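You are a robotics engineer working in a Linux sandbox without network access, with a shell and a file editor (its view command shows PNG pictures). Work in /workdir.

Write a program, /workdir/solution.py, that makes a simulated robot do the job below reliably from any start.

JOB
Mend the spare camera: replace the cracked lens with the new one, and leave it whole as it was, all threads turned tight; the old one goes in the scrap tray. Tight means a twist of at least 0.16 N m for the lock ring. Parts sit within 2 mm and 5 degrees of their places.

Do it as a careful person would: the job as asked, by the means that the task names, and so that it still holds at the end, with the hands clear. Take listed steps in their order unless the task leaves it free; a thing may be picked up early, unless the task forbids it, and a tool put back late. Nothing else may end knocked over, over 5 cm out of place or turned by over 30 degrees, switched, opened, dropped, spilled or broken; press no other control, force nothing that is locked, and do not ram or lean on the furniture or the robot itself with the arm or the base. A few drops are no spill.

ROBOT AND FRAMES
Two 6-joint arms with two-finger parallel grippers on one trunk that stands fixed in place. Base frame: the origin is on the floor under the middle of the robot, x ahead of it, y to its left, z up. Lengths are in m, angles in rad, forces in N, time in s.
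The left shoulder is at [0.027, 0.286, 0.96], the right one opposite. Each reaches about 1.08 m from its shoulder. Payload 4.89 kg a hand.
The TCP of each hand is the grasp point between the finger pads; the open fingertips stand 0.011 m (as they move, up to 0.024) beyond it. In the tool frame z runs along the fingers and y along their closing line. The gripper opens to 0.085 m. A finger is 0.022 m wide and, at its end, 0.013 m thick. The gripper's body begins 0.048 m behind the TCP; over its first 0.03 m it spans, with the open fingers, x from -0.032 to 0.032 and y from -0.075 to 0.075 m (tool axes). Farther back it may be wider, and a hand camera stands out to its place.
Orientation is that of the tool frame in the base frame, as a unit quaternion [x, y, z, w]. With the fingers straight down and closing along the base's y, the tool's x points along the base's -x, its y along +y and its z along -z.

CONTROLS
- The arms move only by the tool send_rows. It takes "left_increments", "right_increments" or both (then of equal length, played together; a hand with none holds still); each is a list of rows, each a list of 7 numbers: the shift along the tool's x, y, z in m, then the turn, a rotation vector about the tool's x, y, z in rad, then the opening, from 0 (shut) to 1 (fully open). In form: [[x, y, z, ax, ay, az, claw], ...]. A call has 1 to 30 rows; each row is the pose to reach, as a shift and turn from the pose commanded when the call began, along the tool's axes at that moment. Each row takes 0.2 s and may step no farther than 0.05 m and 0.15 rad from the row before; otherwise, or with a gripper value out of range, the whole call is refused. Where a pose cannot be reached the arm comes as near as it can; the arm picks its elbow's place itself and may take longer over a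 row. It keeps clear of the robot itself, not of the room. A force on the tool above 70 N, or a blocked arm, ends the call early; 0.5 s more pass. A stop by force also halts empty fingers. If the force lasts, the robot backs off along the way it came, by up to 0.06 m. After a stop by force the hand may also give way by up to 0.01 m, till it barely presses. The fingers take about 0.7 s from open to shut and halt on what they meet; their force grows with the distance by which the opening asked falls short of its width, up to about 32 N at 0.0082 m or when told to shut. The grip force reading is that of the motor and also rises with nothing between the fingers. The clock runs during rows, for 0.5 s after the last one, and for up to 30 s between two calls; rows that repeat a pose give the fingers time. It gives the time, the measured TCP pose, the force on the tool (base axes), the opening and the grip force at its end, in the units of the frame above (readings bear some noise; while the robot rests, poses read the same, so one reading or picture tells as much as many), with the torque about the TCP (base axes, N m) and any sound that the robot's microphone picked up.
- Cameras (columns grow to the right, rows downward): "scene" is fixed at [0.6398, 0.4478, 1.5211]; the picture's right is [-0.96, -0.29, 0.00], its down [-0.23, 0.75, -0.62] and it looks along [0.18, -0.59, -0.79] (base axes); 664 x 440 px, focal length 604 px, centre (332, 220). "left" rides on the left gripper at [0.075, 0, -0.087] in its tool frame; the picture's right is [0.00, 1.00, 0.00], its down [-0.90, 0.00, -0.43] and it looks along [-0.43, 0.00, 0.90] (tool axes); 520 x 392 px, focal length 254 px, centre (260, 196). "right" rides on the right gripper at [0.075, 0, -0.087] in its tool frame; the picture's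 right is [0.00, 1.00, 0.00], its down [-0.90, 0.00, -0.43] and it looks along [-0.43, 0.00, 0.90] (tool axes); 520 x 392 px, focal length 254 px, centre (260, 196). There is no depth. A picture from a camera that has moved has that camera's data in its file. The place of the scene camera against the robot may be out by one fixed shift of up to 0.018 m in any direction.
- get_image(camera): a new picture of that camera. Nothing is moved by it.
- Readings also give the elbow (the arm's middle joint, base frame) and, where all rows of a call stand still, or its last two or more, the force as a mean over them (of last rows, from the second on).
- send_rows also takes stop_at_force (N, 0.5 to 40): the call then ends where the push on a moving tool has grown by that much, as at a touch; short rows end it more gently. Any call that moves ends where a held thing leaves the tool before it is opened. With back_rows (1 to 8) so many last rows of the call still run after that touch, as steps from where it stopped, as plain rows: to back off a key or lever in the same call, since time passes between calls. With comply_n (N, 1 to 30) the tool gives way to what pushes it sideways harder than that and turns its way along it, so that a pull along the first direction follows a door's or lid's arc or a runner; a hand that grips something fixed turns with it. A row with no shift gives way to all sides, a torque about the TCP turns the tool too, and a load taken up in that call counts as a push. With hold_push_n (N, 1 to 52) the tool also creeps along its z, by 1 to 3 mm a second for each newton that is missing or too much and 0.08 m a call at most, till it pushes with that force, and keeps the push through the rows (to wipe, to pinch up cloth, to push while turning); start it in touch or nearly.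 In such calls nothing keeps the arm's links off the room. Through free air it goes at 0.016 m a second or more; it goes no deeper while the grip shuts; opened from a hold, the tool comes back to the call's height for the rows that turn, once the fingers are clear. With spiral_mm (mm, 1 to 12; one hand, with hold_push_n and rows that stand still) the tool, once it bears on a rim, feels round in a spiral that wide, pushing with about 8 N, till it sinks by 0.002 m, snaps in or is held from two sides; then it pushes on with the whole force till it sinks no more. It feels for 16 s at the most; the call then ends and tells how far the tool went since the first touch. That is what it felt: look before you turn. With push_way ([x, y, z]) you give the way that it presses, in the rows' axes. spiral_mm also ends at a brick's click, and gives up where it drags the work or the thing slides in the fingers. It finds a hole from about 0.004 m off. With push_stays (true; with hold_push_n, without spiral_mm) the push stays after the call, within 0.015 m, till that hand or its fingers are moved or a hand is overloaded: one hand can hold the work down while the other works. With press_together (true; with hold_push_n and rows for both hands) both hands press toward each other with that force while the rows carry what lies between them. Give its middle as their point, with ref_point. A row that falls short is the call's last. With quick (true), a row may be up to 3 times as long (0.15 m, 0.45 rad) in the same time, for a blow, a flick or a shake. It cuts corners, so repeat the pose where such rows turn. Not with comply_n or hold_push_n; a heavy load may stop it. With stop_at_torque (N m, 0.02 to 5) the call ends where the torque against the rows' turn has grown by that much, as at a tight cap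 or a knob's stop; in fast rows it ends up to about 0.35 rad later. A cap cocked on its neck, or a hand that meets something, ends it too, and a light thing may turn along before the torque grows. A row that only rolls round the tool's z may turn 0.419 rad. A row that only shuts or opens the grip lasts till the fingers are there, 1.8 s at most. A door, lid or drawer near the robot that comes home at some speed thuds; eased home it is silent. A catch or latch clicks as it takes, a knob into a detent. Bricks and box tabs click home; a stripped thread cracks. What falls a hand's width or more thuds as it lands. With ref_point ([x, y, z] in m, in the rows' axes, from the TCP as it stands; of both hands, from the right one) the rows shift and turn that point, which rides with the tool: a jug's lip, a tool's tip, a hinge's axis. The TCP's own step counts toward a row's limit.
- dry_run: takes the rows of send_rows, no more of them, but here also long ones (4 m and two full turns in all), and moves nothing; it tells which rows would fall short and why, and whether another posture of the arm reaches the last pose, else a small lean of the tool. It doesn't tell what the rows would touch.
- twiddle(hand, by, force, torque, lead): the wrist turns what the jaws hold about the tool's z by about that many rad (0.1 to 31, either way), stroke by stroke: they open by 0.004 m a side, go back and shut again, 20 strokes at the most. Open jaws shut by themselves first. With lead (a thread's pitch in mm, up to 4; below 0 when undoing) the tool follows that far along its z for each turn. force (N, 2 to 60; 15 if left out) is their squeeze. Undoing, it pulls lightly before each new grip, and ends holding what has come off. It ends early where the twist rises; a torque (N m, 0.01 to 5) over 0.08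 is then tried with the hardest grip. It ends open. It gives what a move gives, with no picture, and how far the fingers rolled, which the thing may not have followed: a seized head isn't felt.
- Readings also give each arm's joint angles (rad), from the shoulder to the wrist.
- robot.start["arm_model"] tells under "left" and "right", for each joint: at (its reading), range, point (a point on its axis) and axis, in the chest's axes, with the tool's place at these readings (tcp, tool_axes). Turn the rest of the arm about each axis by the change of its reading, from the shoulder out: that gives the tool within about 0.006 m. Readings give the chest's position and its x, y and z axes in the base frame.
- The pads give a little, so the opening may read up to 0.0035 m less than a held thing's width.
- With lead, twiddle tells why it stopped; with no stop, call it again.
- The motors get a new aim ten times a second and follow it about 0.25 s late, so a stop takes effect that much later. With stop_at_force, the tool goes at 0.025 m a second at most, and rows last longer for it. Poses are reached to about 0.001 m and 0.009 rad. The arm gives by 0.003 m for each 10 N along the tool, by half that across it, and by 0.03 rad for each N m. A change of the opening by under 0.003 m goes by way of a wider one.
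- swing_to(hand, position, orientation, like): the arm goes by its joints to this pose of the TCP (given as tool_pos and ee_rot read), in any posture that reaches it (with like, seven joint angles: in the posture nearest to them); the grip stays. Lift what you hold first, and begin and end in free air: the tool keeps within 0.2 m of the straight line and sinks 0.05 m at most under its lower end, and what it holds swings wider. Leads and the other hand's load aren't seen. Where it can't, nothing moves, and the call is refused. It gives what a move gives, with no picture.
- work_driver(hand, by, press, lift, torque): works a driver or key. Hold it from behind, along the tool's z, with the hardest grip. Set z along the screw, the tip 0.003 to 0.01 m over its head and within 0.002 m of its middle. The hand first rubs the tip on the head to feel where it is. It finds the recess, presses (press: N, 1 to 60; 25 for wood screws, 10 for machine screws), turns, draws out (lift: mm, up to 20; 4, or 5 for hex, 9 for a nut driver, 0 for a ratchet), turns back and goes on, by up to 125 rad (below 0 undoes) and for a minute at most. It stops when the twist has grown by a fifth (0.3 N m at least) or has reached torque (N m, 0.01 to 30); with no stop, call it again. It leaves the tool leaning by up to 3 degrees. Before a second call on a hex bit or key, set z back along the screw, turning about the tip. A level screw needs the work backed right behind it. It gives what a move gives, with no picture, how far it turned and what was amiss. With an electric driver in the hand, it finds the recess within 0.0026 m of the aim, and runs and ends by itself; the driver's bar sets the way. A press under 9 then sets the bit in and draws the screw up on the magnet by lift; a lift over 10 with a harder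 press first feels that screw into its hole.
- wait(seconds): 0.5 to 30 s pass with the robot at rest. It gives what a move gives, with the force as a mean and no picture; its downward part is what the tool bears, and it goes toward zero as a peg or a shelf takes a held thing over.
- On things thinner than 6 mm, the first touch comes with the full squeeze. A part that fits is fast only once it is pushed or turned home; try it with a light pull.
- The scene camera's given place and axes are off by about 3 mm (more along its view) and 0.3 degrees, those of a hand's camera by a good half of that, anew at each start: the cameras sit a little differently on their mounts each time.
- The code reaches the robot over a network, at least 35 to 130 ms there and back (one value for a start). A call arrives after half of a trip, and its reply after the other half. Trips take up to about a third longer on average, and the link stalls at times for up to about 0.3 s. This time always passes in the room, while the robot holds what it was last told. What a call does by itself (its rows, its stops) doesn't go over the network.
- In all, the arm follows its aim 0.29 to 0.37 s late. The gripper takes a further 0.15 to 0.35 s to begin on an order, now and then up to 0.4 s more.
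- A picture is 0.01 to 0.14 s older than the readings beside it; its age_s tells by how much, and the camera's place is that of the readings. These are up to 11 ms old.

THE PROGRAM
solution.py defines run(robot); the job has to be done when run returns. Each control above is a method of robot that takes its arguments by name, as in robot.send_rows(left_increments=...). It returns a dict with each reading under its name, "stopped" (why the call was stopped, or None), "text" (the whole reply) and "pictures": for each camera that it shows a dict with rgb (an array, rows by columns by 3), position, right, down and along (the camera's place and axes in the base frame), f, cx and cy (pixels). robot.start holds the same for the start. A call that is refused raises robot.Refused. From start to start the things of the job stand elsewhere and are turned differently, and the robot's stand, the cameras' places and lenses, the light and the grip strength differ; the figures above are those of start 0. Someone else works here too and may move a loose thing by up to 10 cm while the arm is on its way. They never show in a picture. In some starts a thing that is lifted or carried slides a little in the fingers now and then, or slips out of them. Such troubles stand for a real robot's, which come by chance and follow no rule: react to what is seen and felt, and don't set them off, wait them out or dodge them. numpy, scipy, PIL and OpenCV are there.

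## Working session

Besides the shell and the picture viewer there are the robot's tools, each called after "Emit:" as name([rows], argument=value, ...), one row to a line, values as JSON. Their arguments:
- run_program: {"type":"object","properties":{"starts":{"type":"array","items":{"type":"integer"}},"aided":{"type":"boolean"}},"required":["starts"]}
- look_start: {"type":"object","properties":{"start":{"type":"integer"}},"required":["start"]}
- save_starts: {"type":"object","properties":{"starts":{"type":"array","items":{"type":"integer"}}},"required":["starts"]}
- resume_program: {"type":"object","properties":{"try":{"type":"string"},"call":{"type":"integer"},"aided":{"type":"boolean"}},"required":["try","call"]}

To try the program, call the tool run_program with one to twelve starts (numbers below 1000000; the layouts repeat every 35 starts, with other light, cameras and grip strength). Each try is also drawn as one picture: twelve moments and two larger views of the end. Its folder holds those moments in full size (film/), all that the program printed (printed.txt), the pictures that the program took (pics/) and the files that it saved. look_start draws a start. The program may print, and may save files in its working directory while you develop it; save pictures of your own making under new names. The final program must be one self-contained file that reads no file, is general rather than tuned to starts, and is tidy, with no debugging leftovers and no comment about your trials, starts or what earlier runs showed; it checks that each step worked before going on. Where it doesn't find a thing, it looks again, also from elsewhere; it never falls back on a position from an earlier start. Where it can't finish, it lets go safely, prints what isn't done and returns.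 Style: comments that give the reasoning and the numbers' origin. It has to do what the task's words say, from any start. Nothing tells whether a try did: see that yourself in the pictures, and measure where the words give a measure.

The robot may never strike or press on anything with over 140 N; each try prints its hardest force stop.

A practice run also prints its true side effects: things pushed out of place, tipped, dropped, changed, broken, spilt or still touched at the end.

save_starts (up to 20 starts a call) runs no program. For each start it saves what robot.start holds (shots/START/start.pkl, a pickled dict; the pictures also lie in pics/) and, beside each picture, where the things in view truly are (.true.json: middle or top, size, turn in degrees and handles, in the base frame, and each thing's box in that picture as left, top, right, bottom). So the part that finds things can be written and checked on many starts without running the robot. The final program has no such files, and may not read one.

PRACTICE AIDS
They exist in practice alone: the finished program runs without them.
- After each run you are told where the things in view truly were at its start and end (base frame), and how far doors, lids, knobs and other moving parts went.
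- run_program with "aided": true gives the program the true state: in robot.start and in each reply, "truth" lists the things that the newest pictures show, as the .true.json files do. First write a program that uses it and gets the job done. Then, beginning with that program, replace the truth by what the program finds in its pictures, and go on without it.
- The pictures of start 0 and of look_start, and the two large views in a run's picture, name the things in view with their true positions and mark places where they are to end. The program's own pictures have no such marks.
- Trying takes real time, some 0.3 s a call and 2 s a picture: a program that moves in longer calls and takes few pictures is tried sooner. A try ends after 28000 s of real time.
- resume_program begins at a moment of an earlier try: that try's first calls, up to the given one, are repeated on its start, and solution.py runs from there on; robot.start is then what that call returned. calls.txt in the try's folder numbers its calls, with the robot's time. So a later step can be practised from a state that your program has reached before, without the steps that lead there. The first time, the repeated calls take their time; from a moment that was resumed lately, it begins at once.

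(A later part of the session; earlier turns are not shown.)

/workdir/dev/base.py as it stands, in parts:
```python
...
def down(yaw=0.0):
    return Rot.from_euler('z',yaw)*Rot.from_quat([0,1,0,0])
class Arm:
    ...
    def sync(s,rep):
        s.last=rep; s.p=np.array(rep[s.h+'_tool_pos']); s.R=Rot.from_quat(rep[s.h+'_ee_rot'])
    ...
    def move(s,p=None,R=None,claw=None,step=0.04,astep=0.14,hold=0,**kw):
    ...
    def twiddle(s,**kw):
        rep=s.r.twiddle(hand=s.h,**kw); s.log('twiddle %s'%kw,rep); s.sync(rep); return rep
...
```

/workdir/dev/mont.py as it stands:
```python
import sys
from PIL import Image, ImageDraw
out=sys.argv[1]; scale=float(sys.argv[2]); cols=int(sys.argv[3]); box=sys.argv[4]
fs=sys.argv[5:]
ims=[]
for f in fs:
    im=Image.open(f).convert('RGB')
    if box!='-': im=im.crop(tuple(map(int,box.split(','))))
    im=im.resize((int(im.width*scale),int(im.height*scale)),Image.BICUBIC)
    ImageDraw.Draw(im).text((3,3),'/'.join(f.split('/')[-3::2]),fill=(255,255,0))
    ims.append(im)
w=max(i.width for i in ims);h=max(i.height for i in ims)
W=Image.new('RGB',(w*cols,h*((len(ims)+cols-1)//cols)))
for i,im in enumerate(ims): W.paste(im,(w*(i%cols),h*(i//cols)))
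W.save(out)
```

```bash
cd /workdir; cut -c1-700 runs/007_start0/printed.txt | grep -v '^left_\|^chest'
```

```text
fast t 3.1 err mm [-0.1  0.3  1.5] rot mrad [0. 0. 0.] None
 hold t 4.6 err mm [ 0.  -0.2  1. ] rot mrad [0. 0. 0.] None
 wait t 6.2 err mm [ 0.1 -0.2  1. ] rot mrad [0. 0. 0.] None
 2mm down t 7.0 err mm [0.  0.  0.7] rot mrad [0. 0. 0.] None
 10mm slow t 8.9 err mm [ 0.3 -0.1 -0.2] rot mrad [0. 0. 0.] None
 10mm guarded t 10.8 err mm [-0.7  0.   0.1] rot mrad [0. 0. 0.] None
 +0.5x t 11.7 err mm [0.  0.  0.4] rot mrad [0. 0. 0.] None
 +0.5y t 12.6 err mm [-0.1 -0.5  0.1] rot mrad [0. 0. 0.] None
 up t 13.9 err mm [ 0.5 -0.8  0.8] rot mrad [0. 0. 0.] None
fast t 15.8 err mm [ 0.4 -1.   1.6] rot mrad [ 2. -2.  0.] None
 hold t 17.3 err mm [ 0.4 -0.9  1.6] rot mrad [0. 0. 0.] None
 wait t 18.8 err mm [ 0.4 -0.9  1.6] rot mrad [0. 0. 0.] None
 2mm down t 19.7 err mm [ 0.6 -0.9  1.7] rot mrad [0. 0. 0.] None
 10mm slow t 21.6 err mm [0.  0.3 0.4] rot mrad [0. 0. 0.] None
 10mm guarded t 23.5 err mm [0.1 0.2 0.2] rot mrad [0. 0. 0.] None
 +0.5x t 24.4 err mm [-0.4  0.   0.4] rot mrad [0. 0. 0.] None
 +0.5y t 25.3 err mm [-0.4 -0.5  0.4] rot mrad [0. 0. 0.] None
 up t 26.6 err mm [ 0.  -0.4 -1.4] rot mrad [0. 0. 0.] None
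fast t 28.6 err mm [ 1.4  1.1 -2.5] rot mrad [0. 0. 0.] None
 hold t 30.1 err mm [ 1.6  0.8 -2. ] rot mrad [0. 0. 0.] None
 wait t 31.6 err mm [ 1.6  0.8 -2. ] rot mrad [0. 0. 0.] None
 2mm down t 32.5 err mm [ 0.8 -0.2 -0.9] rot mrad [0. 0. 0.] None
 10mm slow t 34.4 err mm [-0.4 -0.6 -0.2] rot mrad [0. 0. 0.] None
 10mm guarded t 36.3 err mm [0.3 0.6 0.2] rot mrad [0. 0. 0.] None
 +0.5x t 37.2 err mm [-0.3  0.6  0.2] rot mrad [0. 0. 0.] None
 +0.5y t 38.0 err mm [-0.3  0.1  0.2] rot mrad [0. 0. 0.] None
 up t 39.3 err mm [-0.3  0.7  0. ] rot mrad [0. 0. 0.] None
fast t 41.2 err mm [-0.9 -2.3 -0.1] rot mrad [ 2. -4.  0.] None
 hold t 42.7 err mm [-0.9 -1.9 -0.2] rot mrad [0. 0. 0.] None
 wait t 44.3 err mm [-0.9 -1.9 -0.2] rot mrad [0. 0. 0.] None
 2mm down t 45.2 err mm [-1.1 -1.2 -0.1] rot mrad [0. 0. 0.] None
 10mm slow t 47.0 err mm [-0.4 -0.1  0.2] rot mrad [0. 0. 0.] None
 10mm guarded t 48.9 err mm [ 0.5  0.2 -0.8] rot mrad [0. 0. 0.] None
 +0.5x t 49.8 err mm [-0.2  0.1 -0.6] rot mrad [0. 0. 0.] None
 +0.5y t 50.7 err mm [ 0.7  0.5 -0.4] rot mrad [0. 0. 0.] None
 up t 52.0 err mm [ 0.2 -0.1 -1. ] rot mrad [0. 0. 0.] None
fast t 53.9 err mm [ 2.1 -1.  -0.2] rot mrad [-2.  0.  0.] None
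 hold t 55.4 err mm [ 2.5 -1.7 -0.4] rot mrad [0. 0. 0.] None
 wait t 56.9 err mm [ 2.5 -1.7 -0.4] rot mrad [0. 0. 0.] None
 2mm down t 57.8 err mm [ 2.1 -0.6 -0.2] rot mrad [0. 0. 0.] None
 10mm slow t 59.7 err mm [-0.4 -0.3  0.8] rot mrad [0. 0. 0.] None
 10mm guarded t 61.6 err mm [-0.6 -0.2 -0.4] rot mrad [0. 0. 0.] None
 +0.5x t 62.5 err mm [0.2 0.1 0.1] rot mrad [0. 0. 0.] None
 +0.5y t 63.4 err mm [ 0.1 -0.4  0. ] rot mrad [0. 0. 0.] None
 up t 64.7 err mm [-0.3 -0.2  1. ] rot mrad [0. 0. 0.] None
clock: 64.7
right_tool_pos: [0.8797, -0.0402, 0.871]
right_ee_rot: [0.0, 1.0, 0.0, 0.0]
right_ft_force: [0.8, 0.5, 1.0]
right_moment: [-0.03, -0.04, -0.01]
right_width: 0.0853
right_grip_force: 0.1
right_joint angles: [0.284, 1.237, 0.0, 0.298, 1.536, 1.571, 0.286]
right_elbow: [0.4413, -0.2999, 1.1014]
right joints allow a turn about the tool's z of: [2.618, -3.316]
{'stopped': None, 'text': 'right hand would fall short: row 1 (row 1: joint 3 at its end (1 is at the shoulder); short by 0.19 m and 0.0 rad; no clear posture reaches the last pose from here)', 'right hand would fall short': 'row 1 (row 1: joint 3 at its end (1 is at the shoulder); short by 0.19 m and 0.0 rad; no clear posture reaches the last pose from here)', 'truth': [{'name': 'new lens', 'centre': [0.852, -0.151, 0.764], 'size': [0.028, 0.028, 0.028], 'yaw': 141.0, 'tilt': 0, 'foot_top_z': [0.75, 0.778]}, {'name': 'lens hood', 'centre': [0.88, -0.04, 0.809], 'size': [0.04, 0.04, 0.028], 'yaw': -90.0, 'tilt': 0, 'foot_top_z': [0.795, 0.823]}, {'name': 'lock ring', 'centre': [0.88, -0.04, 
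```

```bash
cd /workdir; cat > dev/t6.py <<'E'
def tr(a,name):
    rep=a.r.get_image(camera='right')
    for x in rep['truth']:
        if x['name']==name: return x['centre'],x['tilt'],x['yaw']
def run(robot):
    a=Arm(robot,'right'); a.sync(robot.start); a.log=lambda *x:None
    def pr(tag,name):
        r=a.last
        print(tag,'t',r['clock'],r['right_tool_pos'],'F',r['right_ft_force'],'M',r['right_moment'],'w',r['right_width'],(r['stopped'] or '')[:200],tr(a,name))
    C=np.array([0.73,-0.04,0]); N=np.array([0.724,-0.151,0])
    def fetch(P,z,claw,name):
        a.move(P+[0,0,0.87],down(),claw=claw); a.move(P+[0,0,z+0.012]); a.move(P+[0,0,z],step=0.002); a.move(claw=0); pr('grip',name)
        a.move(P+[0,0,0.88]); a.move(C+[0,0,0.88])
    def probe(ztop,zend,name,offs):
        for off in offs:
            o=np.array([0,off*1e-3,0])
            a.move(C+o+[0,0,ztop+0.008],step=0.01); a.move(C+o+[0,0,ztop+0.003],step=0.001)
            a.move(C+o+[0,0,zend],step=0.001,stop_at_force=4); pr('off %g'%off,name)
            a.move(a.p+[0,0,0.01],step=0.003)
    fetch(N,0.79,0.55,'new lens')
    probe(0.835,0.818,'new lens',[2.5,1.5,1.0,0.5,-0.5,-1.0,-1.5])
    a.move(C+[0.002,0.002,0.845]);a.move(C+[0.002,0.002,0.83],step=0.001,stop_at_force=3); pr('touch','new lens')
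    a.move(hold=3,hold_push_n=10,spiral_mm=4); pr('spiral','new lens'); print(a.last['text'].split('chest axes')[1])
    a.move(claw=0.55,hold=2); pr('open','new lens')
    a.move(C+[0,0,0.88],down())
    fetch(np.array([0.64,-0.131,0]),0.783,0.65,'lens hood')
    probe(0.844,0.822,'lens hood',[2.5,1.5,1.0,0.5,-1.0,-1.5])
    a.move(C+[0.002,0.002,0.855]);a.move(C+[0.002,0.002,0.835],step=0.001,stop_at_force=3); pr('touch','lens hood')
    a.move(hold=3,hold_push_n=10,spiral_mm=4); pr('spiral','lens hood'); print(a.last['text'].split('chest axes')[1])
    a.move(claw=0.65,hold=2); pr('open','lens hood')
    a.move(C+[0,0,0.88],down())
    fetch(np.array([0.64,-0.04,0]),0.775,0.8,'lock ring')
    probe(0.848,0.815,'lock ring',[3.5,2.5,1.5,1.0,-1.5,0])
E
cat dev/base.py dev/t6.py > solution.py
```

```text
(no output)
```

Emit:
resume_program(try="006_start4", call=85, aided=true)

```text
start 4: the program ran to its end; ended at 514 s after 138 calls; force stops 0; side effects: camera ring is still touched; picture: runs/008_start4/film.png
truly, at the start (base frame, m): new lens middle [0.724, -0.151, 0.764], turned -165.0 degrees; lens hood middle [0.73, -0.04, 0.809], turned -90.0 degrees; lock ring middle [0.73, -0.04, 0.799], turned -90.0 degrees; cracked lens middle [0.73, -0.04, 0.797], turned -90.0 degrees; scrap tray top [0.76, 0.13, 0.754], turned -90.0 degrees; scrap tray middle [0.76, 0.13, 0.761], turned -90.0 degrees; computer mouse middle [0.92, -0.215, 0.769], turned -82.0 degrees
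truly, at the end (base frame, m): new lens middle [0.73, -0.04, 0.797], turned -163.0 degrees; lens hood middle [0.652, -0.133, 0.769], turned 9.0 degrees; lock ring middle [0.732, -0.04, 0.825], turned -146.0 degrees; cracked lens middle [0.761, 0.13, 0.768], turned -90.0 degrees; scrap tray top [0.76, 0.13, 0.754], turned -90.0 degrees; scrap tray middle [0.76, 0.13, 0.761], turned -90.0 degrees; computer mouse middle [0.92, -0.215, 0.769], turned -82.0 degrees; keyboard middle [0.96, 0.09, 0.763], turned -87.0 degrees; servo battery box middle [1.025, -0.245, 0.76], turned -90.0 degrees
 force on the tool changed by as much as was asked; the commanded pose now lies on the row's line, as far along as the tool got ([0.652, -0.133, 0.769], 95, 9.0)
off 0.5 t 373.2 [0.7309, -0.0395, 0.8347] F [0.3, 0.1, 0.5] M [0.0, 0.01, 0.03] w 0.0 stopped in row 16 (right hand): the force on the tool changed by as much as was asked; the commanded pose now lies on the row's line, as far along as the tool got ([0.652, -0.133, 0.769], 95, 9.0)
off -1 t 381.8 [0.7298, -0.0405, 0.8348] F [-0.5, -0.3, 0.5] M [0.02, 0.01, 0.02] w 0.0 stopped in row 17 (right hand): the force on the tool changed by as much as was asked; the commanded pose now lies on the row's line, as far along as the tool got ([0.652, -0.133, 0.769], 95, 9.0)
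off -1.5 t 390.4 [0.7299, -0.0417, 0.8347] F [-0.2, -1.0, 1.3] M [-0.03, -0.01, -0.03] w 0.0 stopped in row 18 (right hand): the force on the tool changed by as much as was asked; the commanded pose now lies on the row's line, as far along as the tool got ([0.652, -0.133, 0.769], 95, 9.0)
touch t 398.0 [0.7322, -0.0384, 0.835] F [-0.2, -0.2, -0.8] M [0.0, -0.01, 0.01] w 0.0  ([0.652, -0.133, 0.769], 95, 9.0)
spiral t 415.6 [0.7322, -0.0384, 0.8348] F [2.1, -0.3, 7.0] M [-0.05, 0.01, 0.03] w 0.0  ([0.652, -0.133, 0.769], 95, 9.0)
: [[1.0, 0.0, 0.0001], [0.0, 1.0, 0.0], [-0.0001, 0.0, 1.0]]
open t 418.7 [0.7321, -0.0385, 0.8349] F [-0.3, 0.3, 0.4] M [-0.03, 0.02, 0.01] w 0.055  ([0.652, -0.133, 0.769], 95, 9.0)
grip t 427.1 [0.6384, -0.0407, 0.7721] F [-0.8, 0.4, -0.3] M [-0.01, 0.02, 0.0] w 0.0493  ([0.64, -0.041, 0.758], 0, -146.0)
off 3.5 t 441.7 [0.7289, -0.0367, 0.8169] F [-0.3, 0.3, 1.6] M [-0.01, 0.0, -0.02] w 0.0493 stopped in row 6 (right hand): the force on the tool changed by as much as was asked; the commanded pose now lies on the row's line, as far along as the tool got ([0.731, -0.037, 0.802], 0, -146.0)
off 2.5 t 455.6 [0.73, -0.0373, 0.8146] F [0.4, -0.2, -0.7] M [0.01, -0.02, -0.02] w 0.0488  ([0.732, -0.037, 0.807], 0, -146.0)
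off 1.5 t 469.7 [0.7297, -0.0388, 0.8148] F [-0.1, 0.6, 0.3] M [0.0, 0.01, -0.01] w 0.0488  ([0.732, -0.039, 0.811], 0, -146.0)
off 1 t 483.8 [0.7298, -0.039, 0.8147] F [0.4, -0.8, 0.5] M [0.0, 0.0, 0.01] w 0.0488  ([0.732, -0.039, 0.811], 0, -146.0)
off -1.5 t 497.9 [0.7297, -0.0415, 0.8146] F [-0.5, -0.4, 0.1] M [0.03, 0.01, 0.01] w 0.0488  ([0.732, -0.042, 0.811], 0, -146.0)
off 0 t 511.9 [0.7302, -0.0399, 0.8151] F [0.6, -0.4, 0.6] M [0.0, -0.01, -0.01] w 0.0488  ([0.732, -0.04, 0.816], 0, -146.0)
```

```bash
cd /workdir; sed 's/stopped in row \([0-9]*\) (right hand): the force on the tool changed by as much as was asked; the commanded pose now lies on the row.s line, as far along as the tool got/TOUCH/' runs/008_start4/printed.txt | cut -c1-400; tail -2 runs/008_start4/calls.txt
```

```text
grip t 263.9 [0.7235, -0.1511, 0.7904] F [-0.4, -0.4, -0.3] M [0.01, -0.02, -0.02] w 0.0278  ([0.724, -0.151, 0.764], 0, -165.0)
off 2.5 t 273.1 [0.7286, -0.0377, 0.8353] F [-0.2, 0.3, 0.4] M [-0.03, -0.02, 0.01] w 0.0278 TOUCH ([0.729, -0.038, 0.809], 0, -165.0)
off 1.5 t 280.7 [0.7299, -0.0378, 0.8354] F [0.4, 0.6, 1.3] M [0.01, 0.01, 0.0] w 0.0278 TOUCH ([0.731, -0.038, 0.809], 0, -165.0)
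off 1 t 287.1 [0.7296, -0.0396, 0.8341] F [-0.1, -1.2, 0.4] M [0.0, 0.03, 0.02] w 0.0278 TOUCH ([0.73, -0.04, 0.808], 0, -165.0)
off 0.5 t 293.9 [0.7296, -0.0394, 0.8344] F [0.1, -0.5, 0.9] M [-0.01, 0.01, 0.01] w 0.0278 TOUCH ([0.73, -0.04, 0.808], 0, -166.0)
off -0.5 t 300.4 [0.7307, -0.0406, 0.8352] F [0.8, 0.2, 0.6] M [0.01, -0.02, 0.01] w 0.0278 TOUCH ([0.732, -0.041, 0.809], 0, -166.0)
off -1 t 309.3 [0.7292, -0.0404, 0.8234] F [-0.1, 1.0, 0.0] M [-0.02, -0.02, -0.03] w 0.0278 TOUCH ([0.73, -0.041, 0.797], 0, -166.0)
off -1.5 t 316.0 [0.7306, -0.0418, 0.8354] F [-0.3, -0.2, 0.6] M [0.02, 0.03, 0.0] w 0.0278 TOUCH ([0.731, -0.042, 0.809], 0, -166.0)
touch t 321.8 [0.7315, -0.038, 0.8354] F [0.6, -0.3, 0.5] M [0.04, -0.05, 0.02] w 0.0278 TOUCH ([0.732, -0.038, 0.809], 0, -166.0)
spiral t 327.6 [0.7289, -0.0396, 0.8231] F [-0.4, 0.2, 2.3] M [-0.02, 0.03, 0.01] w 0.0278 stopped in row 4 (right hand): it sank and bears again, or is held from two sides; the commanded pose is now the measured one ([0.73, -0.04, 0.797], 0, -166.0)
: [[1.0, 0.0, 0.0001], [0.0, 1.0, 0.0], [-0.0001, 0.0, 1.0]]
stopped in row 4 (right hand): it sank and bears again, or is held from two sides; the commanded pose is now the measured one
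open t 329.7 [0.7289, -0.0396, 0.8232] F [-0.2, 0.2, -0.6] M [0.0, -0.03, 0.0] w 0.0464  ([0.73, -0.04, 0.797], 0, -166.0)
grip t 337.6 [0.6416, -0.1285, 0.7914] F [1.6, 5.5, 16.2] M [-0.21, -0.01, 0.03] w 0.0  ([0.642, -0.149, 0.774], 67, -84.0)
off 2.5 t 347.7 [0.7308, -0.0375, 0.8348] F [-0.5, 0.6, 2.0] M [0.0, -0.03, 0.01] w 0.0 TOUCH ([0.652, -0.133, 0.769], 95, 9.0)
off 1.5 t 356.5 [0.7295, -0.0386, 0.8349] F [0.0, 0.6, -0.7] M [-0.01, -0.02, -0.02] w 0.0 TOUCH ([0.652, -0.133, 0.769], 95, 9.0)
off 1 t 364.8 [0.7295, -0.0392, 0.8348] F [-0.2, 0.3, 1.2] M [0.0, 0.0, 0.03] w 0.0 TOUCH ([0.652, -0.133, 0.769], 95, 9.0)
off 0.5 t 373.2 [0.7309, -0.0395, 0.8347] F [0.3, 0.1, 0.5] M [0.0, 0.01, 0.03] w 0.0 TOUCH ([0.652, -0.133, 0.769], 95, 9.0)
off -1 t 381.8 [0.7298, -0.0405, 0.8348] F [-0.5, -0.3, 0.5] M [0.02, 0.01, 0.02] w 0.0 TOUCH ([0.652, -0.133, 0.769], 95, 9.0)
off -1.5 t 390.4 [0.7299, -0.0417, 0.8347] F [-0.2, -1.0, 1.3] M [-0.03, -0.01, -0.03] w 0.0 TOUCH ([0.652, -0.133, 0.769], 95, 9.0)
touch t 398.0 [0.7322, -0.0384, 0.835] F [-0.2, -0.2, -0.8] M [0.0, -0.01, 0.01] w 0.0  ([0.652, -0.133, 0.769], 95, 9.0)
spiral t 415.6 [0.7322, -0.0384, 0.8348] F [2.1, -0.3, 7.0] M [-0.05, 0.01, 0.03] w 0.0  ([0.652, -0.133, 0.769], 95, 9.0)
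: [[1.0, 0.0, 0.0001], [0.0, 1.0, 0.0], [-0.0001, 0.0, 1.0]]
open t 418.7 [0.7321, -0.0385, 0.8349] F [-0.3, 0.3, 0.4] M [-0.03, 0.02, 0.01] w 0.055  ([0.652, -0.133, 0.769], 95, 9.0)
grip t 427.1 [0.6384, -0.0407, 0.7721] F [-0.8, 0.4, -0.3] M [-0.01, 0.02, 0.0] w 0.0493  ([0.64, -0.041, 0.758], 0, -146.0)
off 3.5 t 441.7 [0.7289, -0.0367, 0.8169] F [-0.3, 0.3, 1.6] M [-0.01, 0.0, -0.02] w 0.0493 TOUCH ([0.731, -0.037, 0.802], 0, -146.0)
off 2.5 t 455.6 [0.73, -0.0373, 0.8146] F [0.4, -0.2, -0.7] M [0.01, -0.02, -0.02] w 0.0488  ([0.732, -0.037, 0.807], 0, -146.0)
off 1.5 t 469.7 [0.7297, -0.0388, 0.8148] F [-0.1, 0.6, 0.3] M [0.0, 0.01, -0.01] w 0.0488  ([0.732, -0.039, 0.811], 0, -146.0)
off 1 t 483.8 [0.7298, -0.039, 0.8147] F [0.4, -0.8, 0.5] M [0.0, 0.0, 0.01] w 0.0488  ([0.732, -0.039, 0.811], 0, -146.0)
off -1.5 t 497.9 [0.7297, -0.0415, 0.8146] F [-0.5, -0.4, 0.1] M [0.03, 0.01, 0.01] w 0.0488  ([0.732, -0.042, 0.811], 0, -146.0)
off 0 t 511.9 [0.7302, -0.0399, 0.8151] F [0.6, -0.4, 0.6] M [0.0, -0.01, -0.01] w 0.0488  ([0.732, -0.04, 0.816], 0, -146.0)
222 512.0 s get_image
223 513.6 s send_rows
```

```bash
cd /workdir; p=runs/008_start4/pics; ls $p/*.png | tr '\n' ' ' | sed 's#runs/008_start4/pics/##g'; f=($(ls $p/*right.png)); python3 dev/mont.py /tmp/m.png 1.0 4 - ${f[0]} ${f[1]} ${f[10]} ${f[11]} ${f[12]} ${f[13]} ${f[22]} ${f[23]} ${f[24]} ${f[25]} ${f[27]} ${f[28]}
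```

```text
107_right.png 114_right.png 119_right.png 124_right.png 130_right.png 135_right.png 141_right.png 146_right.png 151_right.png 153_right.png 155_right.png 161_right.png 168_right.png 173_right.png 179_right.png 184_right.png 190_right.png 195_right.png 200_right.png 202_right.png 204_right.png 211_right.png 218_right.png 225_right.png 232_right.png 238_right.png 245_right.png 251_right.png 
```

View /tmp/m.png

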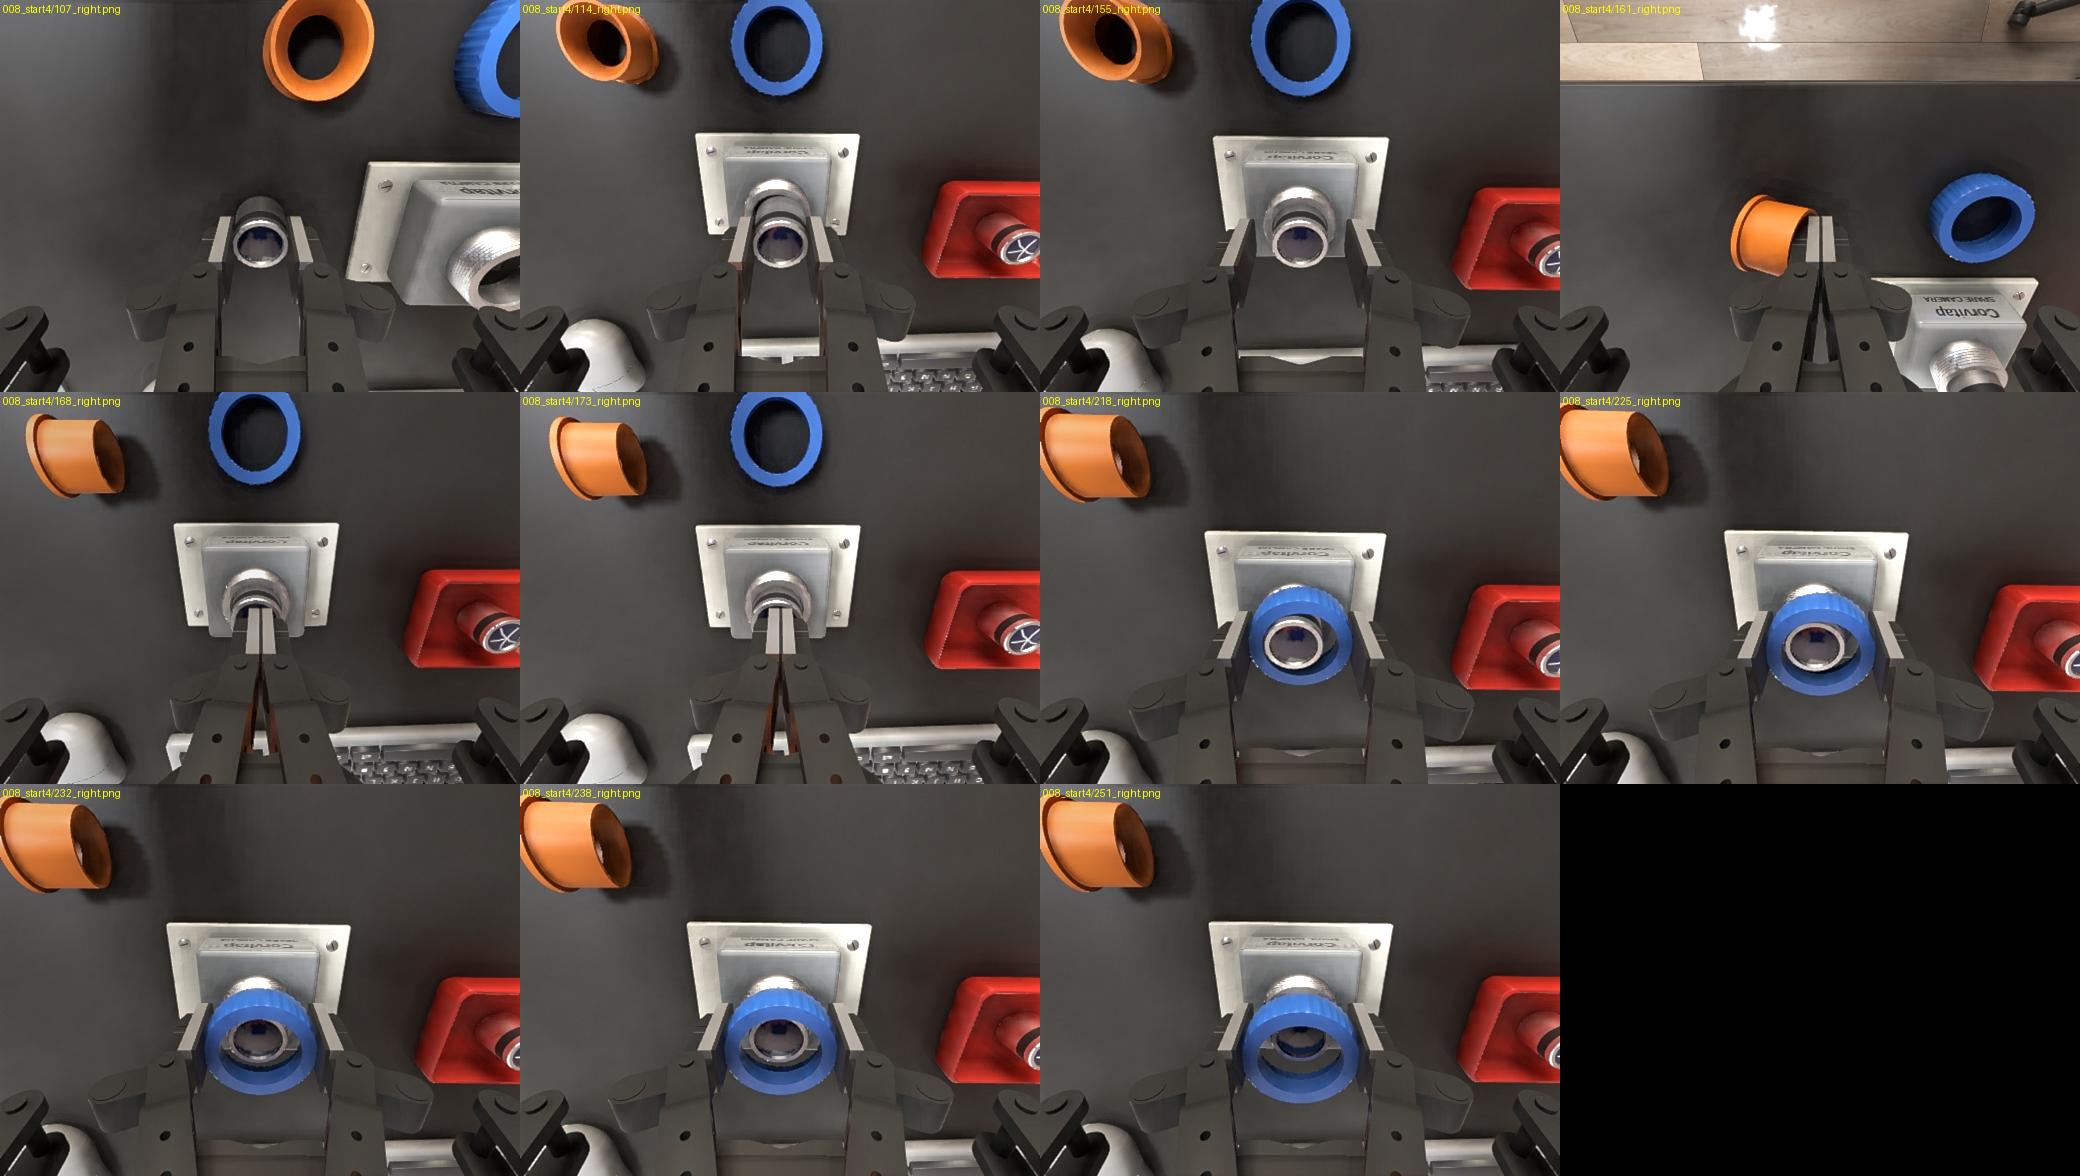

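```bash
cd /workdir; awk '($2>326 && $2<339) || ($2>424 && $2<457)' runs/008_start4/calls.txt | tr '\n' ';'; cat > dev/t7.py <<'E'
def tr(a,name):
    rep=a.r.get_image(camera='right')
    for x in rep['truth']:
        if x['name']==name: return x['centre'],x['tilt'],x['yaw']
def run(robot):
    a=Arm(robot,'right'); a.sync(robot.start); a.log=lambda *x:None
    def pr(tag,name):
        r=a.last
        print(tag,'t',r['clock'],r['right_tool_pos'],'F',r['right_ft_force'],'M',r['right_moment'],'w',r['right_width'],(r['stopped'] or '')[:60],tr(a,name))
    C=np.array([0.73,-0.04,0]); P=np.array([0.64,-0.131,0]); n='lens hood'
    a.claw=0.55; pr('start',n)
    a.move(C+[0,0,0.88],down()); pr('up',n)
    a.move(P+[0,0,0.87],down(),claw=0.65); pr('over',n)
    for z in (0.85,0.83,0.815): a.move(P+[0,0,z]); pr('down',n)
E
cat dev/base.py dev/t7.py > solution.py
```

```text
131 327.6 s send_rows;132 327.7 s get_image;133 329.7 s send_rows;134 329.8 s get_image;135 330.9 s send_rows;136 332.5 s send_rows;137 333.7 s send_rows;138 335.8 s send_rows;139 337.6 s send_rows;140 337.7 s get_image;183 424.9 s send_rows;184 427.1 s send_rows;185 427.2 s get_image;186 428.6 s send_rows;187 429.9 s send_rows;188 431.3 s send_rows;189 433.2 s send_rows;190 440.0 s send_rows;191 441.7 s send_rows;192 441.8 s get_image;193 443.4 s send_rows;194 444.7 s send_rows;195 446.7 s send_rows;196 453.5 s send_rows;197 455.6 s send_rows;198 455.7 s get_image;
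```

Emit:
resume_program(try="008_start4", call=134, aided=true)

```text
start 4: the program ran to its end; ended at 335 s after 11 calls; force stops 0; side effects: none; picture: runs/009_start4/film.png
truly, at the start (base frame, m): new lens middle [0.724, -0.151, 0.764], turned -165.0 degrees; lens hood middle [0.73, -0.04, 0.809], turned -90.0 degrees; lock ring middle [0.73, -0.04, 0.799], turned -90.0 degrees; cracked lens middle [0.73, -0.04, 0.797], turned -90.0 degrees; scrap tray top [0.76, 0.13, 0.754], turned -90.0 degrees; scrap tray middle [0.76, 0.13, 0.761], turned -90.0 degrees; computer mouse middle [0.92, -0.215, 0.769], turned -82.0 degrees
truly, at the end (base frame, m): new lens middle [0.73, -0.04, 0.797], turned -166.0 degrees; lens hood middle [0.645, -0.218, 0.764], turned -87.0 degrees; lock ring middle [0.64, -0.04, 0.757], turned -146.0 degrees; cracked lens middle [0.761, 0.13, 0.768], turned -90.0 degrees; scrap tray top [0.76, 0.13, 0.754], turned -90.0 degrees; scrap tray middle [0.76, 0.13, 0.761], turned -90.0 degrees; computer mouse middle [0.92, -0.215, 0.769], turned -82.0 degrees; keyboard middle [0.96, 0.09, 0.763], turned -87.0 degrees; servo battery box middle [1.025, -0.245, 0.76], turned -90.0 degrees; white wire middle [0.95, -0.45, 0.754]
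start t 328.6 [0.7288, -0.0395, 0.8232] F [-0.3, 0.5, 0.3] M [0.03, 0.01, -0.01] w 0.0465  ([0.64, -0.131, 0.764], 0, -88.0)
up t 329.9 [0.7296, -0.041, 0.8789] F [0.5, -0.2, 0.3] M [-0.02, 0.0, 0.03] w 0.0465  ([0.64, -0.131, 0.764], 0, -88.0)
over t 331.5 [0.6402, -0.1301, 0.8704] F [0.2, -0.2, -0.1] M [0.05, -0.02, -0.02] w 0.0556  ([0.64, -0.131, 0.764], 0, -88.0)
down t 332.6 [0.6408, -0.1305, 0.8503] F [-0.2, -0.1, 0.4] M [-0.01, 0.03, 0.0] w 0.0556  ([0.64, -0.131, 0.764], 0, -88.0)
down t 333.6 [0.6412, -0.1307, 0.8304] F [0.1, 0.7, 0.1] M [-0.03, 0.0, 0.01] w 0.0556  ([0.644, -0.191, 0.764], 0, -88.0)
down t 334.7 [0.6404, -0.1314, 0.8149] F [0.8, 0.1, -1.1] M [-0.01, -0.04, -0.01] w 0.0556  ([0.645, -0.218, 0.764], 0, -87.0)
```

```bash
cd /workdir; cat > dev/t8.py <<'E'
def tr(a,name):
    rep=a.r.get_image(camera='right')
    for x in rep['truth']:
        if x['name']==name: return np.round((np.array(x['centre'])-rep['right_tool_pos'])*1e3,1),x['tilt'],x['yaw']
def run(robot):
    a=Arm(robot,'right'); a.sync(robot.start); a.log=lambda *x:None
    def pr(tag,name):
        r=a.last
        print(tag,'t',r['clock'],r['right_tool_pos'],'F',r['right_ft_force'],'w',r['right_width'],r['right_grip_force'],(r['stopped'] or '')[:60],tr(a,name))
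    C=np.array([0.73,-0.04,0]); P=np.array([0.64,-0.04,0]); n='lock ring'
    a.claw=0; pr('start',n)
    a.move(P+[0,0,0.88],down()); pr('up',n)
    for i in range(3):
        a.last=robot.wait(seconds=10); pr('wait',n)
    for i in range(4):
        a.move(P+[0,0,0.85],step=0.001); pr('slow down',n)
        a.move(P+[0,0,0.88]); pr('fast up',n)
    for i in range(3):
        a.move(P+[0,0,0.85],step=0.001,stop_at_force=4); pr('guarded down',n)
        a.move(P+[0,0,0.88]); pr('fast up',n)
    for i in range(3):
        a.move(P+[0,-0.1,0.88]); pr('side',n)
        a.move(P+[0,0,0.88]); pr('side',n)
E
cat dev/base.py dev/t8.py > solution.py
```

```text
(no output)
```

Emit:
resume_program(try="008_start4", call=185, aided=true)

```text
start 4: the program crashed; ended at 415 s after 1 calls; force stops 0; side effects: none; picture: runs/010_start4/film.png
truly, at the start (base frame, m): new lens middle [0.724, -0.151, 0.764], turned -165.0 degrees; lens hood middle [0.73, -0.04, 0.809], turned -90.0 degrees; lock ring middle [0.73, -0.04, 0.799], turned -90.0 degrees; cracked lens middle [0.73, -0.04, 0.797], turned -90.0 degrees; scrap tray top [0.76, 0.13, 0.754], turned -90.0 degrees; scrap tray middle [0.76, 0.13, 0.761], turned -90.0 degrees; computer mouse middle [0.92, -0.215, 0.769], turned -82.0 degrees
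truly, at the end (base frame, m): new lens middle [0.73, -0.04, 0.797], turned -166.0 degrees; lens hood middle [0.727, -0.24, 0.764], turned -64.0 degrees; lock ring middle [0.64, -0.04, 0.757], turned -146.0 degrees; cracked lens middle [0.761, 0.13, 0.768], turned -90.0 degrees; scrap tray top [0.76, 0.13, 0.754], turned -90.0 degrees; scrap tray middle [0.76, 0.13, 0.761], turned -90.0 degrees; computer mouse middle [0.92, -0.215, 0.769], turned -82.0 degrees; keyboard middle [0.96, 0.09, 0.763], turned -87.0 degrees; servo battery box middle [1.025, -0.245, 0.76], turned -90.0 degrees
Traceback (most recent call last):
  File "solution.py", line 52, in run
    a.claw=0; pr('start',n)
              ~~^^^^^^^^^^^
  File "solution.py", line 50, in pr
    print(tag,'t',r['clock'],r['right_tool_pos'],'F',r['right_ft_force'],'w',r['right_width'],r['right_grip_force'],(r['stopped'] or '')[:60],tr(a,name))
                                                                                                                                              ~~^^^^^^^^
  File "solution.py", line 45, in tr
    if x['name']==name: return np.round((np.array(x['centre'])-rep['right_tool_pos'])*1e3,1),x['tilt'],x['yaw']
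                                                               ~~~^^^^^^^^^^^^^^^^^^
KeyError: 'right_tool_pos'
```

```bash
cd /workdir; head -14 runs/010_start4/printed.txt
```

```text
Traceback (most recent call last):
  File "solution.py", line 52, in run
    a.claw=0; pr('start',n)
              ~~^^^^^^^^^^^
  File "solution.py", line 50, in pr
    print(tag,'t',r['clock'],r['right_tool_pos'],'F',r['right_ft_force'],'w',r['right_width'],r['right_grip_force'],(r['stopped'] or '')[:60],tr(a,name))
                                                                                                                                              ~~^^^^^^^^
  File "solution.py", line 45, in tr
    if x['name']==name: return np.round((np.array(x['centre'])-rep['right_tool_pos'])*1e3,1),x['tilt'],x['yaw']
                                                               ~~~^^^^^^^^^^^^^^^^^^
```

```bash
cd /workdir; sed -i "s/-rep\['right_tool_pos'\]/-a.last['right_tool_pos']/" dev/t8.py; cat dev/base.py dev/t8.py > solution.py
```

```text
(no output)
```

Emit:
resume_program(try="008_start4", call=184, aided=true)

```text
start 4: the program ran to its end; ended at 519 s after 56 calls; force stops 0; side effects: none; picture: runs/011_start4/film.png
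truly, at the start (base frame, m): new lens middle [0.724, -0.151, 0.764], turned -165.0 degrees; lens hood middle [0.73, -0.04, 0.809], turned -90.0 degrees; lock ring middle [0.73, -0.04, 0.799], turned -90.0 degrees; cracked lens middle [0.73, -0.04, 0.797], turned -90.0 degrees; scrap tray top [0.76, 0.13, 0.754], turned -90.0 degrees; scrap tray middle [0.76, 0.13, 0.761], turned -90.0 degrees; computer mouse middle [0.92, -0.215, 0.769], turned -82.0 degrees
truly, at the end (base frame, m): new lens middle [0.73, -0.04, 0.797], turned -166.0 degrees; lens hood middle [0.727, -0.24, 0.764], turned -64.0 degrees; lock ring middle [0.64, -0.04, 0.757], turned -146.0 degrees; cracked lens middle [0.761, 0.13, 0.768], turned -90.0 degrees; scrap tray top [0.76, 0.13, 0.754], turned -90.0 degrees; scrap tray middle [0.76, 0.13, 0.761], turned -90.0 degrees; computer mouse middle [0.92, -0.215, 0.769], turned -82.0 degrees; keyboard middle [0.96, 0.09, 0.763], turned -87.0 degrees
, -0.2] w 0.0001 29.1  (array([  -1.8,   -0.2, -123.5]), 0, -146.0)
slow down t 456.2 [0.6403, -0.0397, 0.8501] F [0.4, 1.2, -0.4] w 0.0001 29.0  (array([ -0.3,  -0.3, -93.1]), 0, -146.0)
fast up t 457.3 [0.6399, -0.0402, 0.8795] F [0.6, 0.1, -0.1] w 0.0001 29.2  (array([ 1.000e-01,  2.000e-01, -1.225e+02]), 0, -146.0)
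slow down t 465.1 [0.6405, -0.0401, 0.8499] F [0.8, 0.3, 0.3] w 0.0001 29.2  (array([ -0.5,   0.1, -92.9]), 0, -146.0)
fast up t 466.2 [0.6404, -0.0403, 0.8803] F [0.0, -0.6, -0.4] w 0.0001 29.0  (array([  -0.4,    0.3, -123.3]), 0, -146.0)
slow down t 474.0 [0.6398, -0.0404, 0.8504] F [0.6, 0.2, 0.4] w 0.0001 28.9  (array([  0.2,   0.4, -93.4]), 0, -146.0)
fast up t 475.0 [0.6397, -0.0392, 0.8796] F [-0.6, 0.9, -0.9] w 0.0001 29.5  (array([   0.3,   -0.8, -122.6]), 0, -146.0)
slow down t 482.8 [0.6405, -0.0398, 0.8507] F [0.4, -0.1, -0.5] w 0.0001 28.6  (array([ -0.5,  -0.2, -93.7]), 0, -146.0)
fast up t 483.9 [0.6413, -0.0407, 0.881] F [-0.5, -0.7, -0.1] w 0.0001 29.3  (array([  -1.3,    0.7, -124. ]), 0, -146.0)
guarded down t 491.7 [0.64, -0.0404, 0.8507] F [0.1, 0.1, -0.6] w 0.0001 28.6  (array([  0. ,   0.4, -93.7]), 0, -146.0)
fast up t 492.8 [0.6405, -0.0385, 0.8809] F [0.2, 0.3, 0.6] w 0.0001 29.2  (array([  -0.5,   -1.5, -123.9]), 0, -146.0)
guarded down t 500.6 [0.6406, -0.0397, 0.8507] F [0.6, 0.7, -0.2] w 0.0001 28.9  (array([ -0.6,  -0.3, -93.7]), 0, -146.0)
fast up t 501.7 [0.6401, -0.0404, 0.8799] F [-0.6, -0.3, 1.1] w 0.0001 29.5  (array([-1.000e-01,  4.000e-01, -1.229e+02]), 0, -146.0)
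guarded down t 509.5 [0.6399, -0.0403, 0.8501] F [-0.4, 0.0, -0.2] w 0.0001 29.1  (array([  0.1,   0.3, -93.1]), 0, -146.0)
fast up t 510.5 [0.6394, -0.039, 0.8806] F [-0.1, -0.9, -0.3] w 0.0001 28.6  (array([   0.6,   -1. , -123.6]), 0, -146.0)
side t 512.0 [0.639, -0.1391, 0.8806] F [-0.9, -0.3, 0.4] w 0.0001 29.2  (array([   1. ,   99.1, -123.6]), 0, -146.0)
side t 513.4 [0.6418, -0.0403, 0.8793] F [-1.0, 0.1, 0.2] w 0.0001 28.7  (array([  -1.8,    0.3, -122.3]), 0, -146.0)
side t 514.9 [0.6412, -0.1402, 0.8807] F [-0.3, 0.3, 0.7] w 0.0001 29.3  (array([  -1.2,  100.2, -123.7]), 0, -146.0)
side t 516.4 [0.6423, -0.0386, 0.8794] F [-0.3, 0.3, -0.3] w 0.0001 29.1  (array([  -2.3,   -1.4, -122.4]), 0, -146.0)
side t 517.8 [0.6416, -0.1395, 0.8808] F [0.8, -0.3, -0.1] w 0.0001 28.2  (array([  -1.6,   99.5, -123.8]), 0, -146.0)
side t 519.3 [0.6396, -0.0386, 0.8776] F [0.4, 0.5, -0.9] w 0.0001 28.9  (array([   0.4,   -1.4, -120.6]), 0, -146.0)
```

```bash
cd /workdir; head -12 runs/011_start4/printed.txt
```

```text
start t 414.9 [0.6283, -0.0443, 0.7915] F [-0.5, -0.4, -0.6] w 0.0001 29.0  (array([ 11.7,   4.3, -34.5]), 0, -146.0)
up t 416.4 [0.6417, -0.04, 0.8806] F [0.2, 0.1, 0.3] w 0.0001 29.0  (array([  -1.7,    0. , -123.6]), 0, -146.0)
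wait t 427.1 [0.6418, -0.0398, 0.8805] F [0.0, -1.1, -0.5] w 0.0001 29.0  (array([  -1.8,   -0.2, -123.5]), 0, -146.0)
wait t 437.7 [0.6418, -0.0398, 0.8805] F [0.0, -0.3, -0.1] w 0.0001 28.8  (array([  -1.8,   -0.2, -123.5]), 0, -146.0)
wait t 448.4 [0.6418, -0.0398, 0.8805] F [0.5, 0.5, -0.2] w 0.0001 29.1  (array([  -1.8,   -0.2, -123.5]), 0, -146.0)
slow down t 456.2 [0.6403, -0.0397, 0.8501] F [0.4, 1.2, -0.4] w 0.0001 29.0  (array([ -0.3,  -0.3, -93.1]), 0, -146.0)
fast up t 457.3 [0.6399, -0.0402, 0.8795] F [0.6, 0.1, -0.1] w 0.0001 29.2  (array([ 1.000e-01,  2.000e-01, -1.225e+02]), 0, -146.0)
slow down t 465.1 [0.6405, -0.0401, 0.8499] F [0.8, 0.3, 0.3] w 0.0001 29.2  (array([ -0.5,   0.1, -92.9]), 0, -146.0)
fast up t 466.2 [0.6404, -0.0403, 0.8803] F [0.0, -0.6, -0.4] w 0.0001 29.0  (array([  -0.4,    0.3, -123.3]), 0, -146.0)
slow down t 474.0 [0.6398, -0.0404, 0.8504] F [0.6, 0.2, 0.4] w 0.0001 28.9  (array([  0.2,   0.4, -93.4]), 0, -146.0)
fast up t 475.0 [0.6397, -0.0392, 0.8796] F [-0.6, 0.9, -0.9] w 0.0001 29.5  (array([   0.3,   -0.8, -122.6]), 0, -146.0)
slow down t 482.8 [0.6405, -0.0398, 0.8507] F [0.4, -0.1, -0.5] w 0.0001 28.6  (array([ -0.5,  -0.2, -93.7]), 0, -146.0)
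```

```bash
cd /workdir; cat > dev/t9.py <<'E'
def tr(a,name):
    rep=a.r.get_image(camera='right')
    for x in rep['truth']:
        if x['name']==name: return x['centre'],np.round((np.array(x['centre'])-a.last['right_tool_pos'])*1e3,1).tolist(),x['tilt'],x['yaw']
def run(robot):
    a=Arm(robot,'right'); a.log=lambda *x:None
    n='lock ring'
    def pr(tag,name=n):
        r=a.last
        print(tag,'t',r['clock'],r['right_tool_pos'],'F',r['right_ft_force'],'Mz',r['right_moment'][2],'w',r['right_width'],r['right_grip_force'],(r['stopped'] or '')[:160],tr(a,name),r['text'].split(']]')[-1].replace('\n',';')[:200])
    C=np.array([x['centre'] for x in robot.start['truth'] if x['name']==n][0])*[1,1,0]
    a.move(C+[0,0,0.87],down(),claw=0.75)
    a.move(C+[0,0,0.82],step=0.02); a.move(C+[0,0,0.812],step=0.002); pr('at')
    for i in range(3):
        rep=a.twiddle(by=-31,force=30,lead=-1.5,torque=0.6); pr('undo')
        if rep['right_grip_force']>5: break
    a.claw=0
    a.move(C+[0,0,0.86],step=0.004); pr('up')
    a.move(R=down(1.5)); a.move(R=down()); pr('turned')
    a.last=robot.wait(seconds=10); pr('wait')
    for i in range(2):
        a.move(C+[0,0,0.88]); pr('fast up')
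        a.move(C+[0,0,0.855],step=0.001,stop_at_force=4); pr('guarded down')
    a.move(C+[0,0,0.80],step=0.002,stop_at_force=4); pr('touch')
    a.move(hold=3,hold_push_n=8,spiral_mm=3); pr('spiral')
    for i in range(3):
        rep=a.twiddle(by=31,force=30,lead=1.5,torque=0.25); pr('do')
        if rep['stopped']: break
    for tq in (0.25,0.35,0.5):
        rep=a.twiddle(by=1,force=30,lead=1.5,torque=tq); pr('again %g'%tq)
E
cat dev/base.py dev/t9.py > solution.py
```

```text
(no output)
```

Emit:
run_program(starts=[0], aided=true)

```text
start 0: the program ran to its end; ended at 294 s after 37 calls; force stops 0; side effects: none; picture: runs/012_start0/film.png
truly, at the start (base frame, m): new lens middle [0.852, -0.151, 0.764], turned 141.0 degrees; lens hood middle [0.88, -0.04, 0.809], turned -90.0 degrees; lock ring middle [0.88, -0.04, 0.799], turned -90.0 degrees; cracked lens middle [0.88, -0.04, 0.797], turned -90.0 degrees; scrap tray top [0.91, 0.13, 0.754], turned -90.0 degrees
truly, at the end (base frame, m): new lens middle [0.852, -0.151, 0.764], turned 141.0 degrees; lens hood middle [0.88, -0.04, 0.809], turned -90.0 degrees; lock ring middle [0.88, -0.04, 0.799], turned -89.0 degrees; cracked lens middle [0.88, -0.04, 0.797], turned -90.0 degrees; scrap tray top [0.91, 0.13, 0.754], turned -90.0 degrees; scrap tray middle [0.91, 0.13, 0.761], turned -90.0 degrees; computer mouse middle [1.07, -0.215, 0.769], turned -82.0 degrees; keyboard middle [1.11, 0.09, 0.763], turned -87.0 degrees; servo battery box middle [1.175, -0.245, 0.76], turned -90.0 degrees
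] Mz 0.03 w 0.0499 31.7  ([0.88, -0.04, 0.841], [-0.4, 0.0, -15.2], 1, -90.0) 
fast up t 140.9 [0.8798, -0.0403, 0.8807] F [-0.1, -0.1, 0.5] Mz 0.01 w 0.0499 31.3  ([0.88, -0.04, 0.866], [0.2, 0.3, -14.7], 1, -90.0) 
guarded down t 146.9 [0.8796, -0.0393, 0.8557] F [1.1, 0.3, -0.9] Mz 0.02 w 0.0499 31.3  ([0.879, -0.039, 0.841], [-0.6, 0.3, -14.7], 1, -90.0) 
touch t 151.9 [0.8801, -0.0404, 0.818] F [-0.3, -0.9, -0.2] Mz 0.03 w 0.0499 31.0 stopped in row 22 (right hand): the force on the tool changed by as much as was asked; the commanded pose now lies on the row's line, as far along as the tool g ([0.88, -0.04, 0.803], [-0.1, 0.4, -15.0], 0, -90.0) ;stopped in row 22 (right hand): the force on the tool changed by as much as was asked; the commanded pose now lies on the row's line, as far along as the tool got
spiral t 155.8 [0.88, -0.0404, 0.818] F [2.0, 1.8, 0.5] Mz -0.03 w 0.0499 31.1 stopped in row 4 (right hand): it sank and bears again, or is held from two sides; the commanded pose is now the measured one ([0.88, -0.04, 0.803], [0.0, 0.4, -15.0], 0, -90.0) ;stopped in row 4 (right hand): it sank and bears again, or is held from two sides; the commanded pose is now the measured one
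do t 227.9 [0.8809, -0.04, 0.8139] F [-0.4, -0.4, 0.7] Mz 0.0 w 0.0738 0.1  ([0.88, -0.04, 0.799], [-0.9, 0.0, -14.9], 0, -39.0) ;fingers rolled: 17.977;strokes: 7
do t 253.2 [0.8799, -0.04, 0.8145] F [0.3, -0.3, -0.6] Mz 0.0 w 0.0747 0.0 the twist at the wrist rose to the torque asked for ([0.88, -0.04, 0.799], [0.1, 0.0, -15.5], 0, -87.0) ;fingers rolled: 0.663;strokes: 2;stopped: the twist at the wrist rose to the torque asked for
again 0.25 t 266.7 [0.8801, -0.0395, 0.8149] F [-0.2, 0.8, -0.2] Mz -0.01 w 0.0738 0.1 the twist at the wrist rose to the torque asked for ([0.88, -0.04, 0.799], [-0.1, -0.5, -15.9], 0, -87.0) ;fingers rolled: 0.0;strokes: 2;stopped: the twist at the wrist rose to the torque asked for
again 0.35 t 280.5 [0.8803, -0.0393, 0.8152] F [-0.3, 0.6, -0.6] Mz -0.03 w 0.0727 0.1 the twist at the wrist rose to the torque asked for ([0.88, -0.04, 0.799], [-0.3, -0.7, -16.2], 0, -86.0) ;fingers rolled: 0.0;strokes: 2;stopped: the twist at the wrist rose to the torque asked for
again 0.5 t 294.2 [0.8805, -0.0395, 0.8155] F [0.0, 0.1, -0.4] Mz -0.02 w 0.0739 0.0 the twist at the wrist rose to the torque asked for ([0.88, -0.04, 0.799], [-0.5, -0.5, -16.5], 0, -89.0) ;fingers rolled: 0.0;strokes: 2;stopped: the twist at the wrist rose to the torque asked for
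```

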